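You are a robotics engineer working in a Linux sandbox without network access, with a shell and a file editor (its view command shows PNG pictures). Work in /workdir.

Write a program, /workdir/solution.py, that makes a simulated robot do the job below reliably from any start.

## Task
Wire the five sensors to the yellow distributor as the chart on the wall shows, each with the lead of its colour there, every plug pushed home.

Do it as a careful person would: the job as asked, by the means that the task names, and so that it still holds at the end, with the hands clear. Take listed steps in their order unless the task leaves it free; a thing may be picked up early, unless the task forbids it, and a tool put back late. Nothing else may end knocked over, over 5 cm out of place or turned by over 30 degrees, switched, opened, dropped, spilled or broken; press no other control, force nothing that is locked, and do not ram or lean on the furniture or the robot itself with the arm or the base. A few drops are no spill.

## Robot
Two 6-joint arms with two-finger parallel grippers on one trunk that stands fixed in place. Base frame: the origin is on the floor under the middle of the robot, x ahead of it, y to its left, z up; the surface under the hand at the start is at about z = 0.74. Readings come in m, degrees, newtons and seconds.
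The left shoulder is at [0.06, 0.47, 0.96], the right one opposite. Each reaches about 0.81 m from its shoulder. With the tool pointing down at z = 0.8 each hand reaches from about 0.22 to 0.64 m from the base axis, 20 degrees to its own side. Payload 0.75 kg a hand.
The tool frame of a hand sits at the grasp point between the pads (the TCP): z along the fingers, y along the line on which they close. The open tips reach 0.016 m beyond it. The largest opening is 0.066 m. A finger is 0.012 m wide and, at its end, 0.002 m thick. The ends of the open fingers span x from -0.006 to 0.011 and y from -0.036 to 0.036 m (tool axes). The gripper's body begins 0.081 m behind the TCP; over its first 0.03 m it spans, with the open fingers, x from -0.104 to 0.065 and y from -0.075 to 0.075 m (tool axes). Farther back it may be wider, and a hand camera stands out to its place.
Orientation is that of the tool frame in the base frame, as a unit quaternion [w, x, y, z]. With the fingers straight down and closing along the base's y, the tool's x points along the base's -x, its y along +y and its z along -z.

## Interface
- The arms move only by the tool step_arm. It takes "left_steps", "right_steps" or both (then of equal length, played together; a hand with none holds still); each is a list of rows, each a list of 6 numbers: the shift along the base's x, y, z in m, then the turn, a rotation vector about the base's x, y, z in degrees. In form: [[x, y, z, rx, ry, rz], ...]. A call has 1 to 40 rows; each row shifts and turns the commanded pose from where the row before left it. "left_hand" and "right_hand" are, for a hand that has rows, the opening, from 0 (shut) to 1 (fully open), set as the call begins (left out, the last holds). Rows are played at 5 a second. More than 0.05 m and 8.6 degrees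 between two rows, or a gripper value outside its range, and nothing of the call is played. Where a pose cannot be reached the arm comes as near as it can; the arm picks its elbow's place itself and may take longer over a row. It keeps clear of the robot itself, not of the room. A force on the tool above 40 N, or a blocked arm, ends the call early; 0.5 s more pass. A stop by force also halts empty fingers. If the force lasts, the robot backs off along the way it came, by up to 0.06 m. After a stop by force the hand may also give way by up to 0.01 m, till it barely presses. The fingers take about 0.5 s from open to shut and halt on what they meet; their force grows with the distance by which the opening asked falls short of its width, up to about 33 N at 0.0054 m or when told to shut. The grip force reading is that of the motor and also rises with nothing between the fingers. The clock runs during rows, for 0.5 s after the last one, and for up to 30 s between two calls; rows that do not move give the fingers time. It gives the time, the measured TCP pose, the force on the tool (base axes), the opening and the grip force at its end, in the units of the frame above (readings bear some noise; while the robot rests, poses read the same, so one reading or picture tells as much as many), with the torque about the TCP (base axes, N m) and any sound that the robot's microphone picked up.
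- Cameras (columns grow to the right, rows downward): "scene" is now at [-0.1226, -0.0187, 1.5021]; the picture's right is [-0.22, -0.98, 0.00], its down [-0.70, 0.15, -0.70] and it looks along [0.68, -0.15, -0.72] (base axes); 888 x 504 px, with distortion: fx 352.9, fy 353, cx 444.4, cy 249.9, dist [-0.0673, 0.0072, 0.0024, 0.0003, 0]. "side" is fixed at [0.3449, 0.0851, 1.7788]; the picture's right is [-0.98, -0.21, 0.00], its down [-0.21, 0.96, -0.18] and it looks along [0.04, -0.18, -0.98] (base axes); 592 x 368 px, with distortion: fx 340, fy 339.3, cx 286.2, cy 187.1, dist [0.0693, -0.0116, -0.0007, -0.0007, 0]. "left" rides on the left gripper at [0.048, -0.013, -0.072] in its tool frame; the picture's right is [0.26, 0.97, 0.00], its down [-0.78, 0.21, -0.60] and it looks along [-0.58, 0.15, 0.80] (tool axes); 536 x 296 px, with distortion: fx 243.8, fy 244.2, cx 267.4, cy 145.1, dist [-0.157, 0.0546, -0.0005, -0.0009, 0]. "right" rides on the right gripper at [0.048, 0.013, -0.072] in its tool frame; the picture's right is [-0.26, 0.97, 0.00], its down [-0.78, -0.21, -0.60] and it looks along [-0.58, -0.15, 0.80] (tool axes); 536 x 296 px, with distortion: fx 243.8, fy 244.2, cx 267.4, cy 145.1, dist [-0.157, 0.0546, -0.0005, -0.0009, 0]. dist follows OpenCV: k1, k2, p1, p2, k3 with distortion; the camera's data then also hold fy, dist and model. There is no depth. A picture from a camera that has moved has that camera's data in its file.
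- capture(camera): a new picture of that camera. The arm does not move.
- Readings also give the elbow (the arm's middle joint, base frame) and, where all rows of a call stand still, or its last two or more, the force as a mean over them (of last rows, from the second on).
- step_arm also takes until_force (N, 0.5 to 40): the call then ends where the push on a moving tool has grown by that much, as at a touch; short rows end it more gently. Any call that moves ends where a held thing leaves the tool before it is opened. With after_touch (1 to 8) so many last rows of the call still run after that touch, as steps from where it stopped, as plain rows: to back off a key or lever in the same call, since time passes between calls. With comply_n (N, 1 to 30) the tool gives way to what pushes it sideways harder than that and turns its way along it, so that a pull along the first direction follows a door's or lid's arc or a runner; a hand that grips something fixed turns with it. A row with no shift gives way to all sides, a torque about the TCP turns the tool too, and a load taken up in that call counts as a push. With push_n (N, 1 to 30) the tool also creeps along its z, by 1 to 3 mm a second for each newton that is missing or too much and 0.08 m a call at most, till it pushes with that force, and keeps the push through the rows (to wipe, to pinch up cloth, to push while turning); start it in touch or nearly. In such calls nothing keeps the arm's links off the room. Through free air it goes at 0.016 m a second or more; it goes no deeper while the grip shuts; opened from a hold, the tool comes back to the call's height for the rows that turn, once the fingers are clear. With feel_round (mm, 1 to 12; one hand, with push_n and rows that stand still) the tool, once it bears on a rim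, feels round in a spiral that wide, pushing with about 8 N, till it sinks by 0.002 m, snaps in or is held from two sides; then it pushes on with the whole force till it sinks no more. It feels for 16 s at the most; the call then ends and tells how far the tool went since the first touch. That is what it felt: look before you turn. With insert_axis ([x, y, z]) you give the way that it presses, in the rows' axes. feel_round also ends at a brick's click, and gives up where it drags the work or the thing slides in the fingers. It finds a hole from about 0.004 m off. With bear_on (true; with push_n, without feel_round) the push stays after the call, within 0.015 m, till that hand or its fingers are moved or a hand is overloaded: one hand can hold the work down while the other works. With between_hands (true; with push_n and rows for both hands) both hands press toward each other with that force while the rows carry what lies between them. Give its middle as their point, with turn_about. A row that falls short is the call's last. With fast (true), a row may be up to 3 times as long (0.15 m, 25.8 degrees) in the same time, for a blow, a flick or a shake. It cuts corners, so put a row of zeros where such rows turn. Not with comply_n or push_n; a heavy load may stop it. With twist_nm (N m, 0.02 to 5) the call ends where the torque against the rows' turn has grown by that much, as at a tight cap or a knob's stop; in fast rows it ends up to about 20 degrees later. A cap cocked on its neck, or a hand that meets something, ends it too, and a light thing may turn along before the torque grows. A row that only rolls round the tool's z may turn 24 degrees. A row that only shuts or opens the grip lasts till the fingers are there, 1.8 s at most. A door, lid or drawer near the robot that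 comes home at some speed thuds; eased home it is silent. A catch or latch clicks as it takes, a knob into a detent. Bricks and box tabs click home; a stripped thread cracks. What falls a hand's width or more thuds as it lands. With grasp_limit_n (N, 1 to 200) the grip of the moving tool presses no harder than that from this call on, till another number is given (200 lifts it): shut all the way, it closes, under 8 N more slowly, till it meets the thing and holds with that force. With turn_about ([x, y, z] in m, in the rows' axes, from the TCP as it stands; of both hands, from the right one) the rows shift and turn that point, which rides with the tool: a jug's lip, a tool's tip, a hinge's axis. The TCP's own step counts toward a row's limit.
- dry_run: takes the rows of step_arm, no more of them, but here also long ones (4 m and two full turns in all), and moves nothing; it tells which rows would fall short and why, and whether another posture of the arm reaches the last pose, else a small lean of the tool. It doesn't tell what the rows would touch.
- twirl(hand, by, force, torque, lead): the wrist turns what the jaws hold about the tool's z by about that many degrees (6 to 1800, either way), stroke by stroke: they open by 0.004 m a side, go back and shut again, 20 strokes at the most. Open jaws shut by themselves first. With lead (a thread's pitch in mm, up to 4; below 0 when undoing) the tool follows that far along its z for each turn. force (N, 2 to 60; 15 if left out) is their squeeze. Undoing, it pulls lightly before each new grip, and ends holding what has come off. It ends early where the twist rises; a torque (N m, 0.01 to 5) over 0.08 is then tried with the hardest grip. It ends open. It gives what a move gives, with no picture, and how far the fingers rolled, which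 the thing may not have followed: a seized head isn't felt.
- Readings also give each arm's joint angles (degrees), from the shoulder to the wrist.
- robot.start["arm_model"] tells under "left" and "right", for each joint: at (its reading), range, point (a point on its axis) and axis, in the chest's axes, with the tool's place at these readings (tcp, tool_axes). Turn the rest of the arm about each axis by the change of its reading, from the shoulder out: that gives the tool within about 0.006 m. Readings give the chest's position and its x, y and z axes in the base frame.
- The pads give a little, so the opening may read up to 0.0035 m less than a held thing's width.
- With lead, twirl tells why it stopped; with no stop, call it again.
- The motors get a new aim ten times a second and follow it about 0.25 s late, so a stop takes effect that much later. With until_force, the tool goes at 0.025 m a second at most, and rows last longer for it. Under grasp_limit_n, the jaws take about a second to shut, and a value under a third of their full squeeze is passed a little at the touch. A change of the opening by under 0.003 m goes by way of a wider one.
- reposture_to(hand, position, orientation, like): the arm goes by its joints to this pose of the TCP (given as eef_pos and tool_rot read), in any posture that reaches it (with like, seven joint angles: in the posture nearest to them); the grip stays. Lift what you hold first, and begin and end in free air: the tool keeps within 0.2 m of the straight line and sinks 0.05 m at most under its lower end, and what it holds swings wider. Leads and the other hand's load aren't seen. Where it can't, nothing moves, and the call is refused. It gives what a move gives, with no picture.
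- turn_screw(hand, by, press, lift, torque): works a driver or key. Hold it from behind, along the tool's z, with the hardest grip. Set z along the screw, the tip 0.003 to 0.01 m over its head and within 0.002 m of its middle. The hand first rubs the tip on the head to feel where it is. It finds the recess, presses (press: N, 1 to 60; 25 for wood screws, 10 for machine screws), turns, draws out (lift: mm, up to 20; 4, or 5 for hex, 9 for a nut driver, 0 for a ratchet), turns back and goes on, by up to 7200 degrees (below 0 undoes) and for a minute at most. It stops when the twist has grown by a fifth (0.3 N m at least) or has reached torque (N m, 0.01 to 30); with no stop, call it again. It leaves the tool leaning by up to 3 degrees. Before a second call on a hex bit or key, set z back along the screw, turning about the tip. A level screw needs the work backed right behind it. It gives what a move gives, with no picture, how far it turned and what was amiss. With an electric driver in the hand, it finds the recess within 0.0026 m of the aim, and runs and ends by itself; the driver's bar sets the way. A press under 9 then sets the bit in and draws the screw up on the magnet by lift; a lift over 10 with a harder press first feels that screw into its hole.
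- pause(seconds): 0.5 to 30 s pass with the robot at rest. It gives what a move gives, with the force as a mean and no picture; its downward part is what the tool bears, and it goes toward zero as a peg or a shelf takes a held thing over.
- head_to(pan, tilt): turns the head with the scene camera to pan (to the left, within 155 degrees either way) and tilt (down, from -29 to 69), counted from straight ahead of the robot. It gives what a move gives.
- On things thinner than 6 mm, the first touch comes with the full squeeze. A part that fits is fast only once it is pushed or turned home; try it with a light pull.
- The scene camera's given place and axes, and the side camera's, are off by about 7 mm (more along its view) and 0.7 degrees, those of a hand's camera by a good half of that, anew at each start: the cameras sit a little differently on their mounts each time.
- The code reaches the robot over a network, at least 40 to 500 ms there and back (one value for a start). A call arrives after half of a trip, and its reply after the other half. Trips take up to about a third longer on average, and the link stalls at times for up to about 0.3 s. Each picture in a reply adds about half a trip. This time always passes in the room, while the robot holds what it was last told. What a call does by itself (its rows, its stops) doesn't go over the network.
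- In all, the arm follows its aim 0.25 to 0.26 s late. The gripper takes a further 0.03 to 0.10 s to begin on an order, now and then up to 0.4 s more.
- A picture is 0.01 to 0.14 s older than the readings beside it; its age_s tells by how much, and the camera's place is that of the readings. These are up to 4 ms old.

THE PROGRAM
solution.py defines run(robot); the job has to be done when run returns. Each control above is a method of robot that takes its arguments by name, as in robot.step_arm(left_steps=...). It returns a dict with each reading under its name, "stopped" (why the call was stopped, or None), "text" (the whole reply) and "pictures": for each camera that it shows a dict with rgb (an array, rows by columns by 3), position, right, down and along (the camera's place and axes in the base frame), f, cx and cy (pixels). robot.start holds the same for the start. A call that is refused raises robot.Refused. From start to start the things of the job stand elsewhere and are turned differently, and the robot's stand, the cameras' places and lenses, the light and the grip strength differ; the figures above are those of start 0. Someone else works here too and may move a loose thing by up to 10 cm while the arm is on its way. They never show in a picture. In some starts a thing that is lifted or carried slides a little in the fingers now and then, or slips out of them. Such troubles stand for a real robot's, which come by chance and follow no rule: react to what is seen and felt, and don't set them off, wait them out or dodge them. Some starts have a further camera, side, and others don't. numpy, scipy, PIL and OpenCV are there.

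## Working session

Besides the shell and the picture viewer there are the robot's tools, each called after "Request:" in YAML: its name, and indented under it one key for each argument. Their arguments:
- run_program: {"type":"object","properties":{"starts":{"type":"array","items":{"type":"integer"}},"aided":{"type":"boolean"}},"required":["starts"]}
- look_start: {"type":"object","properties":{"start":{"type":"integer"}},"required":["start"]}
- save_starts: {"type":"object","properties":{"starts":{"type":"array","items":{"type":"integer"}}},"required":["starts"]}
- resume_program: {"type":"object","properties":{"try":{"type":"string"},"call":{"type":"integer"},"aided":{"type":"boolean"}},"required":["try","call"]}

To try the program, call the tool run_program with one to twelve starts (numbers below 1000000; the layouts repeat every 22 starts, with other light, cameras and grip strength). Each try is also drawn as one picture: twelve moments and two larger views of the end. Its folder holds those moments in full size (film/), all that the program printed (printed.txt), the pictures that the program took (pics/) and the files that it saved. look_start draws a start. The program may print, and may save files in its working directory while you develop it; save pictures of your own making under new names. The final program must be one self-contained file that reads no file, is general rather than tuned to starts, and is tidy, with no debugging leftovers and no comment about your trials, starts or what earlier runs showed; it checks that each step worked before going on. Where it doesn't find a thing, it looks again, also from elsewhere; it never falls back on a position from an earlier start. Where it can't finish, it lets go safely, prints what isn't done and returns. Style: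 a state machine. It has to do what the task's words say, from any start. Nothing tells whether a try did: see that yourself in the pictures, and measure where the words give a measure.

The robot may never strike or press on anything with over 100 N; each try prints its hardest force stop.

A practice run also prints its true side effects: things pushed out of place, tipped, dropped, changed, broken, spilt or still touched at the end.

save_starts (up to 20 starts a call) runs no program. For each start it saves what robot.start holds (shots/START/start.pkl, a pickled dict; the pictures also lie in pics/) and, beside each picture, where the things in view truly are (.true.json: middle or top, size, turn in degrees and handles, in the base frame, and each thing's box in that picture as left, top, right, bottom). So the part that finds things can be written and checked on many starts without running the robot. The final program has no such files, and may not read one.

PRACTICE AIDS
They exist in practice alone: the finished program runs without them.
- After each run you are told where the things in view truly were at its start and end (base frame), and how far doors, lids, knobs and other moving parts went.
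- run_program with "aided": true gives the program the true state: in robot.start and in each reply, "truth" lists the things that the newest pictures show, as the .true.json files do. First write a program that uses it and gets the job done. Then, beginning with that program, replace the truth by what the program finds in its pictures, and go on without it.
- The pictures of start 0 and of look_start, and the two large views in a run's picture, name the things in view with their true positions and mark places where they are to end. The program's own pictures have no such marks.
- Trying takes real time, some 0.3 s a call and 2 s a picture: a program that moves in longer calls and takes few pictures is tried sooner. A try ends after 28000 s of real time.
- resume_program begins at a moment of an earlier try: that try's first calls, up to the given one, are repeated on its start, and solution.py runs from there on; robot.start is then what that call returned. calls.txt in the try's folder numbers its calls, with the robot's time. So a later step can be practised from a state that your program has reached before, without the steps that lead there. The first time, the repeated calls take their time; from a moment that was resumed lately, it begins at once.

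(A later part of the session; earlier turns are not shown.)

```bash
cd /workdir; cat src/7_job.py; cat dev/devrun.py dev/rec.py build.py
```

```text
# ---------------------------------------------------------------- the job

MOST_STEPS = 450
MOST_SETBACKS = 40
MOST_TILT = np.radians(59)
MOST_PRESSES = 3
STEEP_LEANS = np.radians([85, 75, 65, 55])


class Job:
    """The state machine.  Each state does one step, checks it and gives the next state."""

    def __init__(self, robot):
        self.cell = Cell(robot)
        self.wiring = {}
        self.setbacks = Counter()
        self.colour = self.planner = None
        self.socket = self.anchor = None    # where the plug in hand goes, and where the lead's other plug is in
        self.spots, self.plugs = [], []     # where to look for the lead's free plugs, and those found
        self.plug = self.grip = self.then = None
        self.held = self.azimuth = self.other_end = None
        self.looks = 0                      # pictures taken in this search
        self.uppermost = None               # the lead that was lifted last, and so lies over all others
        self.bare, self.lookouts = None, []  # the panel as it looked without plugs, from the head and from the hands
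        self.doubtful, self.pressed = [], Counter()

    def run(self):
        state = self.survey
        for _ in range(MOST_STEPS):
            try:
                state = state()
            except Setback as setback:
                print(f"Setback: {setback}.")
                self.setbacks[self.colour] += 1
                state = self.recover
            if state is None or sum(self.setbacks.values()) > MOST_SETBACKS:
                break
        self.free_hands()
        for colour in LEAD_COLOURS:
            if not self.wiring or self.open_ends(colour):
                print(f"Not done: the {colour} lead is not plugged in at both ends.")
            elif set(self.wiring[colour]) & set(self.doubtful):
                print(f"Not done: a plug of the {colour} lead is not seen to be all the way in.")

    # Helpers

    @property
    def room(self):
        return self.cell.room

    @property
    def arm(self):
        return self.grip.arm

    def open_ends(self, colour):
        return [socket for socket in self.wiring[colour] if socket not in self.room.plugged]

    def aim_at(self, socket):
        other, = set(self.wiring[self.colour]) - {socket}
        self.socket, self.anchor = socket, other if other in self.room.plugged else None

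    def fits_socket(self):
        """Whether the plug, as it is held, can be pushed into its socket with the hand well over the other leads."""
        return (0.017 < stands_out(self.held) < 0.034 and self.held.direction[0] < np.sin(MOST_TILT)
                and insertion_options(self.arm, self.held, self.socket)[1].max() > -0.2)

    def search_from(self, hints):
        """Sets the search going: first where the free plugs are thought to be, then all over the table."""
        low, high = self.room.table_corners()
        spots = grid([0.26, high[0] - 0.09], np.linspace(low[1] + 0.14, high[1] - 0.11, 6), [LYING_Z])
        if self.anchor is not None:
            spots = spots[length(spots - self.room.socket(self.anchor)) < 0.33]
        centre = hints[0] if hints else self.room.socket(self.socket)
        self.spots = hints + sorted(spots, key=lambda spot: length(spot - centre))
        self.looks = 0
        return self.find

    def take_standing(self, socket, leans):
        """Grips the plug in a socket, which from then on counts as open; tells whether a plug was there."""
        self.colour = self.room.plugged.pop(socket)
        self.aim_at(socket)
        self.grip, self.azimuth = self.planner.standing_grip(socket, leans)
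        print("standing", self.arm.side, np.degrees([self.grip.lean, self.azimuth]))
        try:
            self.cell.use(self.arm)
            self.held = grip_standing(self.grip, socket, self.azimuth)
        except Setback:
            self.room.plugged[socket] = self.colour
            raise
        if self.held is None:
            back_off(self.arm)
        return self.held is not None

    def free_hands(self):
        """Lays down what is held, opens the hands and takes them out of the way, as far as that goes."""
        for arm in self.cell.arms.values() if self.room else ():
            if arm.holding:
                with suppress(Setback):
                    place = self.planner.reseating_place(arm, arm.joints(), self.anchor, self.other_end)
                    if place is None:
                        arm.touch_down(0.3)
                    else:
                        lay_flat(Grip(arm), place, 0.9)
            with suppress(Setback):
                if arm.read("width") < 0.05 or arm.pose()[0][2] < 0.85:
                    let_go(arm, 0.03 * (UP - arm.pose()[1][:, 2]))
                arm.rest()

    # States

    def survey(self):
        self.wiring = self.cell.survey()
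        return self.calibrate

    def calibrate(self):
        for arm in sorted(self.cell.arms.values(), key=lambda arm: length(SHOULDER[arm.side] - self.room.socket(8))):
            if self.cell.calibration.agreeing(arm.side) < 5:
                self.cell.calibrate(arm)
        return self.choose if self.bare else self.memorise

    def memorise(self):
        """Notes how the empty sockets look from the places from which the plugs will be inspected."""
        self.lookouts = []
        for arm, joints in self.cell.lookouts():
            with suppress(Setback):
                self.lookouts.append((arm, joints, clear_mouths(self.cell.look_from(arm, joints), self.room)))
        self.bare = self.cell.overview()
        return self.choose

    def choose(self):
        """Checks that no plug has come out, and picks the next lead and socket.

        The leads go from left to right along the distributor, which keeps the hand out of the finished cables.
        One that gives trouble waits for the others, much sooner if it hasn't been lifted yet.
        """
        waiting = [colour for colour in self.wiring if self.open_ends(colour)]
        if not waiting:
            return self.inspect
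        view = self.cell.overview()
        empty = look_unchanged(self.bare, view, self.room.socket(slice(None)))
        self.doubtful = [socket for socket in self.room.plugged if empty[socket] and self.pressed[socket] < 2]
        if self.doubtful:
            return self.press
        self.colour = min(waiting, key=lambda colour: (self.setbacks[colour] // (12 if colour == self.uppermost else 3),
                                                       colour != self.uppermost, self.wiring[colour][1]))
        self.planner = Planner(self.cell, view, self.colour, self.setbacks[self.colour])
        hints = self.room.traces(deepcopy(view), self.colour)
        ends = self.open_ends(self.colour)
        if len(ends) == 2:
            ends = max(ends, ends[::-1], key=lambda order: self.planner.first_merit(*order, hints[0]))
        self.aim_at(ends[0])
        if self.anchor is not None and self.setbacks[self.colour] % 5 == 4:
            return self.unplug
        return self.search_from(hints)

    def find(self):
        """Looks for the lead's free plugs at the next spot, with a hand's camera."""
        if not self.spots:
            if self.anchor is not None and self.colour == self.uppermost:
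                return self.unplug
            raise Setback(f"no plug of the {self.colour} lead is found where it can be gripped")
        spot = self.spots.pop(0)
        view = self.cell.look_down(spot, (-0.4, 0.1)[self.looks % 2] + self.planner.chance())
        plugs = [] if view is None else self.room.plugs_in(view, self.colour, spot - 0.17, spot + 0.17)
        print("seen", spot[:2], [(plug.at(GRIP_STATION)[:2], round(float(plug.score), 2)) for plug in plugs])
        least = max(0.27, 0.5 - 0.06 * self.setbacks[self.colour] - 0.06 * min(self.looks, 2))
        self.looks += 1
        if plugs and 0.27 < plugs[0].score <= least and self.looks < 3:
            self.spots.insert(0, plugs[0].at(GRIP_STATION))
        plugs = [plug for plug in plugs if plug.score > max(least, 0.7 * plugs[0].score)]
        self.plugs = [fit_lying(view, plug) for plug in plugs[:len(self.open_ends(self.colour))]]
        for plug in self.plugs:
            plug.score = finger_room(view, plug)
        return self.plan if self.plugs else self.find

    def plan(self):
        """Chooses a plug and a grip: a slanted one if it can be had, else one that leads to it."""
        for self.plug, self.grip, then in self.planner.grips(self.plugs, self.socket)[:12]:
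            joints = self.grip.joints(self.plug)
            self.other_end = self.plug.at(0.15) if self.anchor is None else self.room.socket(self.anchor)
            if then == "carry":
                self.then = self.carry
            elif then == "reseat" and self.planner.reseating_place(self.arm, joints, self.anchor, self.other_end):
                self.then = self.reseat
            elif self.planner.handing_place(self.grip.squared(), joints, self.anchor, self.socket):
                self.then = self.hand_on
            else:
                continue
            return self.take
        return self.find

    def take(self):
        print("take", self.arm.side, np.degrees([self.grip.lean, self.grip.skew]), self.grip.flipped, self.plug, self.then.__name__)
        self.cell.use(self.arm)
        self.plug = approach_plug(self.grip, self.colour, self.plug)
        self.held = shut_on_plug(self.grip, self.colour, self.plug)
        self.grip = self.grip.squared()
        if self.anchor is None:
            self.uppermost = self.colour
        else:
            self.arm.anchor = self.room.socket(self.anchor) + 0.037 * UP
        return self.then

    def reseat(self):
        """Changes to the slanted hold: lays the plug flat with the hand at that slant, loosens the grip and shuts it."""
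        place = self.planner.reseating_place(self.arm, self.arm.joints(), self.anchor, self.other_end)
        if place is None:
            raise Setback(f"there is no place to turn the {self.colour} plug in the fingers")
        print("reseat at", place)
        self.grip = Grip(self.arm)
        self.planner.use(place)
        lay_flat(self.grip, place, 0.82 if length(place.tip - self.arm.pose()[0]) < 0.1 else 0.9)
        self.arm.holding = False
        self.arm.hold(3, opening=0.016)
        self.arm.hold(4, opening=0.0, grasp_limit_n=FULL_GRIP)
        self.arm.holding = 0.009 < self.arm.read("width") < 0.013
        if self.arm.holding:
            self.held = held_plug(self.arm, self.arm.look(), self.grip.hold())
            print("reseated", self.held.tip * 1e3, self.held.direction, self.held.score, stands_out(self.held), self.arm.read("gripper_force"))
            if self.fits_socket():
                return self.carry
        let_go(self.arm, 0.04 * UP)
        self.setbacks[self.colour] += 1
        return self.search_from([place.at(GRIP_STATION)])

    def hand_on(self):
        """Leaves the plug where the other arm, or another grip, can take it."""
        place = self.planner.handing_place(self.grip, self.arm.joints(), self.anchor, self.socket)
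        if place is None:
            raise Setback(f"there is no place to leave the {self.colour} plug")
        print("hand on at", place)
        self.planner.use(place)
        floor = 0.9
        if self.anchor is None:
            start, free = self.planner.hanging(self.arm, place.at(0.25), self.grip.pose(place)[1],
                                               -0.055 * place.direction - 0.325 * UP)
            if free:
                trail(self.arm, start, self.grip.joints(place, 0.04))
                floor = 0.0
        lay_flat(self.grip, place, floor)
        let_go(self.arm, 0.04 * UP)
        return self.search_from([place.at(GRIP_STATION)])

    def carry(self):
        """Takes the held plug, turned upright, over its socket."""
        azimuths, ease = insertion_options(self.arm, self.held, self.socket)
        axes = upright_axes(self.held, azimuths)
        goals = inverse(self.arm.side, self.room.socket(self.socket) + 0.03 * UP - axes @ self.held.tip, axes)
        turn = np.nan_to_num(np.abs(goals - self.arm.joints()).max(-1))
        tangle = insertion_tangle(self.arm, self.held, self.socket, azimuths)
        best = (np.minimum(ease, 0.7) - 3 * tangle - 0.1 * turn - 0.2 * np.abs(azimuths - self.planner.chance())).argmax()
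        self.azimuth = azimuths[best]
        print("carry", np.degrees(self.azimuth), ease[best], tangle[best], np.degrees(goals[best] - self.arm.joints()))
        if ease[best] < -0.3:
            return self.reseat
        if self.anchor is None:
            second, = set(self.wiring[self.colour]) - {self.socket}
            place, start = self.planner.landing(self.arm, self.held, self.azimuth, self.socket, second)
            print("landing", place)
            trail(self.arm, start, goals[best])
            self.other_end = place.at(GRIP_STATION)
        else:
            self.arm.travel(goals[best], floor=0.9, stride=0.025)
        return self.insert

    def insert(self):
        """Sets the pin over the hole by sight, feels for it if need be, and pushes till the plug snaps in."""
        for ahead in (0.0, -0.002, 0.002):
            self.held = held_plug(self.arm, self.arm.look(), self.held)
            print("hover", self.held.tip * 1e3, self.held.direction, self.held.score, np.degrees(self.azimuth))
            if not self.fits_socket():
                return self.reseat
            azimuths, ease = insertion_options(self.arm, self.held, self.socket)
            self.azimuth = azimuths[(np.minimum(ease, 0.3) - 0.8 * np.abs(azimuths - self.azimuth)).argmax()]
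            self.held, mouth = line_up(self.arm, self.held, self.socket, self.azimuth)
            if not self.fits_socket():
                return self.reseat
            axes = upright_axes(self.held, self.azimuth)
            start = mouth + ahead * heading(self.azimuth) - axes @ self.held.tip
            self.arm.settle(start + 0.004 * UP, axes, 0.001)
            if push_home(self.arm, start):
                return self.release
            self.arm.shift((start[2] + 0.03 - self.arm.pose()[0][2]) * UP, stride=0.008)
        raise Setback(f"the {self.colour} plug doesn't go in")

    def release(self):
        self.room.plugged[self.socket] = self.colour
        back_off(self.arm)
        if not self.open_ends(self.colour):
            return self.choose
        self.aim_at(*self.open_ends(self.colour))
        return self.search_from([self.other_end])

    def unplug(self):
        """Pulls the plugged end out again, so that the lead can be lifted and its free plug laid anew."""
        self.setbacks[self.colour] += 1
        self.planner.setbacks += 1
        if not self.take_standing(self.anchor, [SLANT]):
            return self.choose
        self.other_end = self.room.socket(self.socket)
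        self.uppermost = self.colour
        self.arm.shift(0.035 * UP, stride=0.004)
        return self.carry

    def inspect(self):
        """Measures, from all lookouts together, how far each plug stands over its seat."""
        looks = {socket: [] for socket in self.room.plugged}
        for arm, joints, mouths in self.lookouts:
            with suppress(Setback):
                view = self.cell.look_from(arm, joints)
                for socket in looks.keys() & mouths.keys():
                    looks[socket].append((view, mouths[socket]))
        self.doubtful = [socket for socket in looks if not is_home(looks[socket], self.pressed[socket])]
        print("doubtful", self.doubtful, list(looks))
        return self.press if any(self.pressed[socket] < MOST_PRESSES for socket in self.doubtful) else None

    def press(self):
        """Grips the next doubtful plug from above and pushes it home again; with none there, the socket is open."""
        self.doubtful = [socket for socket in self.doubtful if self.pressed[socket] < MOST_PRESSES]
        if not self.doubtful:
            return self.choose
        socket = self.doubtful.pop()
        self.pressed[socket] += 1
        if self.take_standing(socket, STEEP_LEANS):
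            self.room.plugged[socket] = self.colour
            height = self.arm.pose()[0][2]
            self.arm.hold(8, push_n=16, insert_axis=DOWNWARD)
            print("pressed", (height - self.arm.pose()[0][2]) * 1e3)
            back_off(self.arm)
        else:
            self.pressed[socket] = 0
        return self.press

    def recover(self):
        self.free_hands()
        if not self.wiring:
            return self.survey
        return self.calibrate


def run(robot):
    Job(robot).run()
MOST_SETBACKS=10
def _wrap(name):
    f=getattr(Job,name)
    def g(self,*a):
        print('==',name,self.colour,self.socket,'' if name!='choose' else 'wall %.0f cpu %.0f'%(_now()-_t0,_tm.process_time()))
        _rec.extra.setdefault('states',[]).append((len(_rec.log),name,self.colour,self.socket,self.anchor,dict(self.room.plugged) if self.room else {},self.cell.calibration.values.copy(),self.held and (self.held.tip,self.held.direction)))
        if self.room: _rec.extra['room']=(self.room.low,self.room.high); _rec.extra['guess']=self.cell.calibration.guess
        r=f(self,*a)
        if name in('release','hand_on') and _rec.truth and self.colour:
            print('   truth',[(t['centre'],t.get('yaw'),t.get('tilt')) for t in _rec.truth if t['name']==self.colour+' plug'])
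        if name in('release','press','inspect') and _rec.truth:
            bad=[(k,round((t['centre'][2]-SOCKETS[k,2])*1e3),t.get('tilt')) for k,col in self.room.plugged.items() for t in _rec.truth if t['name']==col+' plug' and length(np.array(t['centre'])-self.room.socket(k)-0.013*UP)<0.03 and (t['centre'][2]-SOCKETS[k,2]>0.0145 or t.get('tilt',0)>5)]
            if bad: print('   LOOSE',bad)
        if name=='memorise': _rec.extra['lookouts']=[(a.side,j,m) for a,j,m in self.lookouts]
        if name=='calibrate': print(self.cell.calibration.values[:4],[self.cell.calibration.agreeing(s) for s in SIDES],len(self.cell.calibration.sightings))
        return r
    g.__name__=name
    setattr(Job,name,g)
for _n in ('survey calibrate memorise choose find plan take reseat hand_on carry insert release unplug inspect press recover'.split()): _wrap(_n)
run=recorded(run)
import pickle as _pk, time as _tm, traceback as _tb, builtins as _bi, re as _re, datetime as _dt
np.set_printoptions(precision=3,suppress=True,linewidth=200)
_log=None; _rec=None; WALL_LIMIT=3300
def _now(): return _dt.datetime.now().timestamp()
_t0=_now()
class _Out(BaseException): pass
def print(*a):
    s=' '.join(map(str,a)); s=_re.sub(r'np\.\w+\(([^()]*)\)',r'\1',s).replace('array','').replace('tip=','').replace('direction=','')
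    s=_re.sub(r'(\d\.\d{3})\d+',r'\1',s); s=_re.sub(r' +',' ',s)
    _bi.print('[%d %.0f]'%(len(_rec.log),_rec.clock),s,file=_log,flush=True)
class Rec:
    def __init__(s,r): s.r=r; s.start=r.start; s.Refused=r.Refused; s.log=[]; s.clock=0; s.truth=r.start.get('truth'); s.extra={}
    def __getattr__(s,n):
        def f(**k):
            if _now()-_t0>WALL_LIMIT or s.clock>2*WALL_LIMIT or len(s.log)>1500: raise _Out()
            r=getattr(s.r,n)(**k); s.clock=r.get('clock',s.clock); s.truth=r.get('truth',s.truth)
            s.log.append((n,k,{a:b for a,b in r.items() if a!='pictures'}))
            x=' | '.join(l for l in r['text'].split('\n') if not l.startswith(("stops so far",'clock','left_','right_','chest','head pan','left joints','right joints')))
            x=x.replace('; the commanded pose is now the measured one','').replace(' hand)',')').replace('tool went since the first touch','went').replace('approached as far as the arm can','')
            if n=='step_arm' and x and 'changed by as much' not in x: print('     >',x[:300])
            return r
        return f
def recorded(fn):
    def run(robot):
        global _log,_rec,_t0
        _t0=_now()
        _log=open('log.txt','w'); _rec=Rec(robot)
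        try: fn(_rec); print('END')
        except _Out: print('WATCHDOG')
        except Exception: _tb.print_exc(file=_log); _bi.print('CRASH')
        finally:
            print('wall %.0f cpu %.0f'%(_now()-_t0,_tm.process_time())); _pk.dump((_rec.log,_rec.extra),open('log.pkl','wb'))
    return run
import glob,sys
src=''.join(open(f).read() for f in sorted(glob.glob('/workdir/src/[0-9]*.py')))
open('/workdir/dev/main.py','w').write(src)
if len(sys.argv)>1:
    extra='' if sys.argv[1]=='final' else ''.join('\n\n'+open(f'/workdir/dev/{a}.py').read() for a in sys.argv[1:])
    open('/workdir/solution.py','w').write(src+extra)
```

```bash
cd /workdir; for r in 019_start15 020_start14 021_start2; do echo == $r; grep -E "VARIANT|opened|Error|Setback|restored|File|raise" runs/$r/log.txt | cut -c1-260; done
```

```text
== 019_start15
[0 0] restored 15/90 0.000
[9 184] VARIANT 18 0 0 hold 49 26 touch 20/1 [-0.4 -0.1 -3.1] | feel 14/4 [ 1.5 -0.9 -9.6]* | push 14/9 [ 4.3 -1. -10.4]
[10 186]  opened 14/4
[27 219] VARIANT 10 0 25 hold 44 22 touch 20/3 [-0.7 -0.2 -2.9] | feel 13/2 [ -0. -0.2 -10.2]* | push 13/1 [ 0.3 -0.2 -11.1]
[28 221]  opened 13/1
[45 250] VARIANT 18 15 15 hold 41 19 touch 19/2 [ 0. -0.5 -4.1] | feel 13/3 [ -0.4 -0.1 -10.4]* | push 13/1 [ 1.5 -0.5 -11.2]
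[46 252]  opened 13/1
[62 283] VARIANT 10 0 40 hold 37 21 touch 22/2 [ 0.3 0.3 -1.7] | feel 14/3 [ 2.2 -0.1 -9.5]* | push 13/0 [ 0.7 0.5 -10.9]
[63 284]  opened 13/0
[79 312] VARIANT 14 15 30 hold 42 21 touch 19/1 [ 0.1 -0.2 -3.8] | feel 13/2 [ -0.2 -0.2 -10. ]* | push 13/3 [ -0.8 -0.1 -10.6]
[80 314]  opened 13/2
[95 342] VARIANT 10 0 0 hold 44 21 touch 19/1 [ 0. -0.1 -4.3] | feel 14/1 [ 0.9 0.5 -9.8]* | push 14/5 [ 3. 0.4 -11. ]
[96 345]  opened 14/4
== 020_start14
[0 0] restored 14/88 0.000
[11 187] VARIANT 18 0 0 hold 48 26 touch 22/0 [ 0.5 -0. -0.6] | feel 14/5 [ 2.1 0.4 -10.4]* | push 14/11 [ 5.5 -0.2 -11.1]
[12 189]  opened 14/3
[33 228] VARIANT 10 0 25 hold 35 22 touch 22/2 [ 1.2 -1.4 -2.1] | feel 13/3 [ 1.7 -0.2 -11.7]* | push 13/0 [ 0.6 0.4 -12.3]
[34 230]  opened 13/0
  File "solution.py", line 1905, in run
  File "solution.py", line 1945, in exp
  File "solution.py", line 1274, in line_up
  File "solution.py", line 909, in settle
    raise Setback(f"the {self.side} hand met something")
<run_path>.Setback: the left hand met something
== 021_start2
[0 0] restored 2/93 0.000
[11 204] VARIANT 18 0 0 hold 53 25 touch 23/2 [ 0.1 -0.3 -0.6] | feel 13/2 [ 1.2 0.1 -10.7]* | push 14/7 [ 4.4 -0.2 -11.3]
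[12 206]  opened 14/4
[30 245] VARIANT 10 0 25 hold 32 20 touch 23/2 [-0.5 0.1 -0.6] | feel 13/1 [ 0.4 0.3 -10.9]* | push 13/0 [ 0.1 0.5 -11.7]
[31 247]  opened 13/0
[49 284] VARIANT 18 15 15 hold 36 20 touch 22/1 [ 0.1 -0.2 -1.5] | feel 13/0 [ 0.2 0. -10.8]* | push 13/2 [ 1.6 0.2 -11.3]
[50 287]  opened 13/2
[73 336] VARIANT 10 0 40 hold 41 24 touch 20/9 [ 0.2 -0.3 -4.9] | feel 14/3 [ 3.3 -0.2 -12. ]* | push 14/8 [ 0.7 0.9 -12.2]
[74 338]  opened 14/4
[93 376] VARIANT 14 15 30 hold 35 20 touch 22/1 [ 0.2 -0.3 -1.4] | feel 14/1 [ 0.5 0.1 -9.4]* | push 13/2 [ -0.7 0.9 -10.3]
[94 378]  opened 13/2
[111 414] VARIANT 10 0 0 hold 34 20 touch 23/1 [-1.4 1.2 -0.3] | feel 14/4 [ 2.2 -0.4 -10.5]* | push 14/8 [ 4.3 -0.5 -11.1]
[112 417]  opened 14/4
```

```bash
cd /workdir; cat src/3_plugs.py
```

```text
# ---------------------------------------------------------------- seeing plugs

# A plug, counted from its tip: pin, metal collar, coloured body, strain relief.
PIN_END, COLLAR_END, BODY_END, PLUG_LENGTH = 0.00955, 0.01645, 0.0354, 0.0474
PIN_RADIUS, COLLAR_RADIUS, BODY_RADIUS = 0.00262, 0.0061, 0.00583
GRIP_STATION = 0.0245
LYING_Z = TABLE_Z + 0.006

# How surfaces look beside the table's green: log red/green, log blue/green, log brightness and its spread.
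LOOKS = {"table": (0.0, 0.0, -0.15, 0.4), "plate": (0.22, 0.06, 0.2, 0.22), "yellow": (0.34, -1.15, -0.15, 0.45),
         "orange": (0.82, -0.82, -0.2, 0.45), "blue": (-0.38, 0.68, -0.45, 0.45), "grey": (0.13, 0.15, -0.22, 0.25),
         "black": (0.13, 0.12, -1.2, 0.33)}


@dataclass
class Plug:
    """A plug's tip and the direction in which it points, or arrays of many such poses."""
    tip: np.ndarray
    direction: np.ndarray
    score: float = 0.0

    def __getitem__(self, index):
        return Plug(self.tip[index], self.direction[index], self.score[index])

    def at(self, station):
        return self.tip - station * self.direction

    def to_tool(self, tcp, axes):
        return Plug((self.tip - tcp) @ axes, self.direction @ axes, self.score)

    def from_tool(self, tcp, axes):
        return Plug(tcp + axes @ self.tip, axes @ self.direction, self.score)


def surface_layers(view):
    """For each kind of surface, how likely each pixel shows it."""
    image = cv2.GaussianBlur(view.image, (0, 0), 0.6) + 6
    red, green, blue = np.moveaxis(image, -1, 0)
    table = (green > 1.12 * red) & (green > 1.04 * blue) & (green < 1.45 * red) & (green > 60)
    if table.sum() < 300:
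        raise Setback("the picture shows too little of the table to tell colours by")
    ratio = image / np.median(image[table], axis=0)
    chroma = np.log(ratio[..., 0] / ratio[..., 1]) + 1j * np.log(ratio[..., 2] / ratio[..., 1])
    brightness = np.log(ratio.mean(-1))
    noise = 0.025 + 1.5 / image.mean(-1)
    layers = {}
    for name, (redness, blueness, level, spread) in LOOKS.items():
        hue = complex(redness, blueness)
        off = (chroma - hue) * np.exp(-1j * np.angle(hue))
        misfit = ((off.real / (noise + 0.25 * abs(hue))) ** 2 + (off.imag / (noise + 0.08 * abs(hue))) ** 2
                  + ((brightness - level) / spread) ** 2)
        layers[name] = np.exp(-0.5 * misfit)
    total = sum(layers.values()) + 0.004
    layers = {name: (layer / total).astype(np.float32) for name, layer in layers.items()}
    layers["metal"] = np.exp(-0.5 * (np.abs(chroma - complex(0.19, 0.12)) / (noise + 0.06)) ** 2).astype(np.float32)
    return layers


def plug_frame(view, tips, directions):
    """For each plug pose, rows of: backward along it, sideways in the picture, and toward the camera."""
    sideways = unit(np.cross(directions, tips - 0.02 * directions - view.position))
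    return np.stack([-directions, sideways, np.cross(directions, sideways)], -2)


def colour_score(view, layers, colour, tips, directions):
    """How well the colours at each pose agree with a plug of this colour, from 0 to 1."""
    frames = plug_frame(view, tips, directions)

    def mean(name, stations, offsets):
        points = tips[:, None] + grid(stations, offsets, [0.0]) @ frames
        return view.sample(points, layers[name] * view.visible).mean(1)

    along_body = np.linspace(0.02, 0.032, 4)
    body = mean(colour, along_body, [-0.0035, 0, 0.0035])
    flanks = mean(colour, along_body, [-0.0095, 0.0095])
    waist = mean(colour, [0.043, 0.047], [-0.006, 0.006])
    tail = mean(colour, [0.038, 0.042, 0.046, 0.05], [0])
    metal = (2 * mean("metal", [0.011, 0.014], [-0.003, 0, 0.003]) + mean("metal", [0.003, 0.006], [0])) / 3
    ahead = np.maximum(mean(colour, [-0.01, -0.007, -0.004], [0]), mean(colour, [0.002, 0.005], [-0.0058, 0.0058]))
    stained = 0 if colour == "grey" else mean(colour, [0.011, 0.014], [-0.003, 0, 0.003])
    return (body * (1 - flanks) * (1 - 0.6 * waist) * (0.3 + 0.7 * tail) * (0.3 + 0.7 * metal)
            * (1 - 0.8 * ahead) * (1 - 0.5 * stained))


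def plug_outline(view, plug):
    """The edges that a plug shows from about this side as weights, points and normals, in the axes of plug_frame."""
    share = np.linspace(0, 1, 6)[:, None]
    front = 1.8 * share - 0.9
    flanks = np.array([[-1.6], [-1.5], [-1.2], [1.2], [1.5], [1.6]])
    backward, sideways, toward = np.eye(3)
    sight = unit(plug_frame(view, plug.tip, plug.direction) @ (view.position - plug.tip))
    dome = np.cos(front) * np.cross(sight, sideways) + np.sin(front) * sideways
    edges = [(1.5, PIN_RADIUS * (backward + dome), dome)]
    for weight, first, last in ((0.7, (0.003, PIN_RADIUS), (0.0062, PIN_RADIUS)),
                                (0.6, (PIN_END + 0.001, COLLAR_RADIUS), (COLLAR_END - 0.001, COLLAR_RADIUS)),
                                (0.4, (COLLAR_END + 0.002, BODY_RADIUS), (BODY_END - 0.001, BODY_RADIUS)),
                                (0.7, (0.039, 0.004), (0.046, 0.00275))):
        stations, radii = np.hsplit(first + share * np.subtract(last, first), 2)
        edges += [(weight, stations * backward + radii * side, np.tile(side, (6, 1))) for side in (sideways, -sideways)]
    for weight, station, radius, angles in ((1.0, PIN_END, COLLAR_RADIUS, front), (1.3, COLLAR_END, BODY_RADIUS, front),
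                                            (1.2, BODY_END, BODY_RADIUS, front), (0.6, PLUG_LENGTH, 0.0023, flanks)):
        arc = np.sin(angles) * sideways + np.cos(angles) * toward
        edges.append((weight, station * backward + radius * arc, np.tile(backward, (6, 1))))
    return [np.array(column) for column in zip(*edges)]


class Outline:
    """Measures how well the outline of a plug near the guess, but for a hidden length at its tip, lies on edges."""

    def __init__(self, view, guess, hidden=0.0):
        weights, points, normals = plug_outline(view, guess)
        shown = points[..., 0].min(1) >= hidden
        self.weights, self.points, self.normals = weights[shown] / weights[shown].sum(), points[shown], normals[shown]
        self.view = view
        self.shading = np.log(cv2.GaussianBlur(view.image, (0, 0), 0.6) + 25)
        self.pixel = length(guess.tip - view.position) / view.focal[0]

    def contrast(self, tips, directions, reach=0.0):
        frames = plug_frame(self.view, tips, directions)[:, None]
        across = max(reach, self.pixel) * self.normals
        inner, outer = (self.view.sample(tips[:, None, None] + points @ frames, self.shading)
                        for points in (self.points - across, self.points + across))
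        return np.log1p(length(inner - outer) / 0.12).mean(2) @ self.weights


def fit_plug(view, guess, shifts, turns, hidden=0.0):
    """Lays the plug's outline on the edges in the picture.

    The plug may leave the guess by the given shifts and by turns about its body, each a vector whose length is the
    likely size of that error.
    """
    outline = Outline(view, guess, hidden)
    shifts, turns = np.array(shifts), np.array(turns)

    def poses(values):
        directions = unit(guess.direction + np.cross(values[:, len(shifts):] @ turns, guess.direction))
        return guess.at(GRIP_STATION) + values[:, :len(shifts)] @ shifts + GRIP_STATION * directions, directions

    random = np.random.default_rng(0)
    spread = np.eye(len(shifts) + len(turns))
    best = np.zeros((1, len(spread)))
    for stage, count in enumerate([3000, 1000, 600, 400, 300, 300, 200, 200]):
        steps = random.standard_normal((count, len(spread))) @ spread
        values = np.concatenate([best, best[random.integers(len(best), size=count)] + steps])
        scores = outline.contrast(*poses(values), 0.001 * 0.75 ** stage) - 0.01 * (values ** 2).sum(1)
        best = values[np.argsort(-scores)[:30]]
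        spread = 0.6 * np.linalg.cholesky(np.cov(best.T) + 1e-5 * np.eye(len(spread))).T
    tips, directions = poses(best[:1])
    return Plug(tips[0], directions[0], outline.contrast(tips, directions)[0])


def standing_height(looks):
    """How far a plug stands over its seat, and how clearly it shows, from pairs of a view and the mouth in it."""
    options = grid(np.arange(-0.001, 0.008, 0.0002), *[np.linspace(-0.1, 0.1, 11)] * 2)
    directions = unit(np.c_[options[:, 1:], -np.ones(len(options))])
    tips = (PIN_END - options[:, :1]) * directions
    scores = np.mean([Outline(view, Plug(mouth - PIN_END * UP, -UP), PIN_END).contrast(mouth + tips, directions)
                      for view, mouth in looks], axis=0)
    return options[scores.argmax(), 0], scores.max()


def fit_lying(view, guess, sway=0.003):
    sideways = unit(np.cross(UP, guess.direction))
    return fit_plug(view, guess, [sway * guess.direction, sway * sideways, 0.002 * UP], [0.15 * UP, 0.07 * sideways])


def lying_plugs(view, colour, low, high):
    """Plugs of this colour that seem to lie flat within the rectangle, the likeliest first."""
    layers = surface_layers(view)
    points = level_grid(low, high, LYING_Z, 0.002)
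    if min(points.shape[:2]) < 10:
        return []
    patch = view.sample(points, layers[colour] * view.visible)
    core = cv2.GaussianBlur(patch, (0, 0), 1.5)
    blobs = np.where(core > 0.45, core - cv2.GaussianBlur(patch, (0, 0), 5), 0)
    order = np.argsort(-blobs.ravel())[:min(400, (blobs > 0.12).sum())]
    if not len(order):
        return []
    directions = np.tile(heading(np.radians(np.arange(0, 360, 12))), (len(order), 1))
    middles = np.repeat(points.reshape(-1, 3)[order], 30, axis=0)
    tips = middles + 0.026 * directions
    scores = colour_score(view, layers, colour, tips, directions)
    plugs = []
    while len(plugs) < 4 and scores.max() > 0.12:
        best = scores.argmax()
        plugs.append(Plug(tips[best], directions[best], scores[best]))
        scores = np.where(length(middles - middles[best]) < 0.011, 0, scores)
    return plugs


def hide_fingers(view, tcp, axes, width):
    wedge = [(x, y, 0.018) for x in (-0.008, 0.008) for y in (-0.001, 0.004)]
    wedge += [(x, y, z) for x in (-0.017, 0.018) for y, z in ((-0.001, -0.055), (0.037, -0.04))]
    knuckle = grid([-0.02, 0.021], [0.002, 0.062], [-0.034, -0.06])
    for corners in (np.array(wedge), knuckle):
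        lines = corners[:, None, None] + np.linspace(0, 1, 9)[:, None] * (corners - corners[:, None])[:, :, None]
        for sign in (-1, 1):
            view.hide(tcp + (lines.reshape(-1, 3) + [0, width / 2, 0]) * [1, sign, 1] @ axes.T)


def finger_room(view, plug):
    """How much of the ground where the fingers come down beside the plug is bare, from 0 to 1."""
    layers = surface_layers(view)
    frame = np.array([-plug.direction, unit(np.cross(UP, plug.direction)), UP])
    spots = plug.tip + grid(np.linspace(0.018, 0.036, 7), [-0.017, -0.013, -0.01, 0.01, 0.013, 0.017], [-0.003]) @ frame
    return float(view.sample(spots, layers["table"] + layers["plate"]).mean())
```

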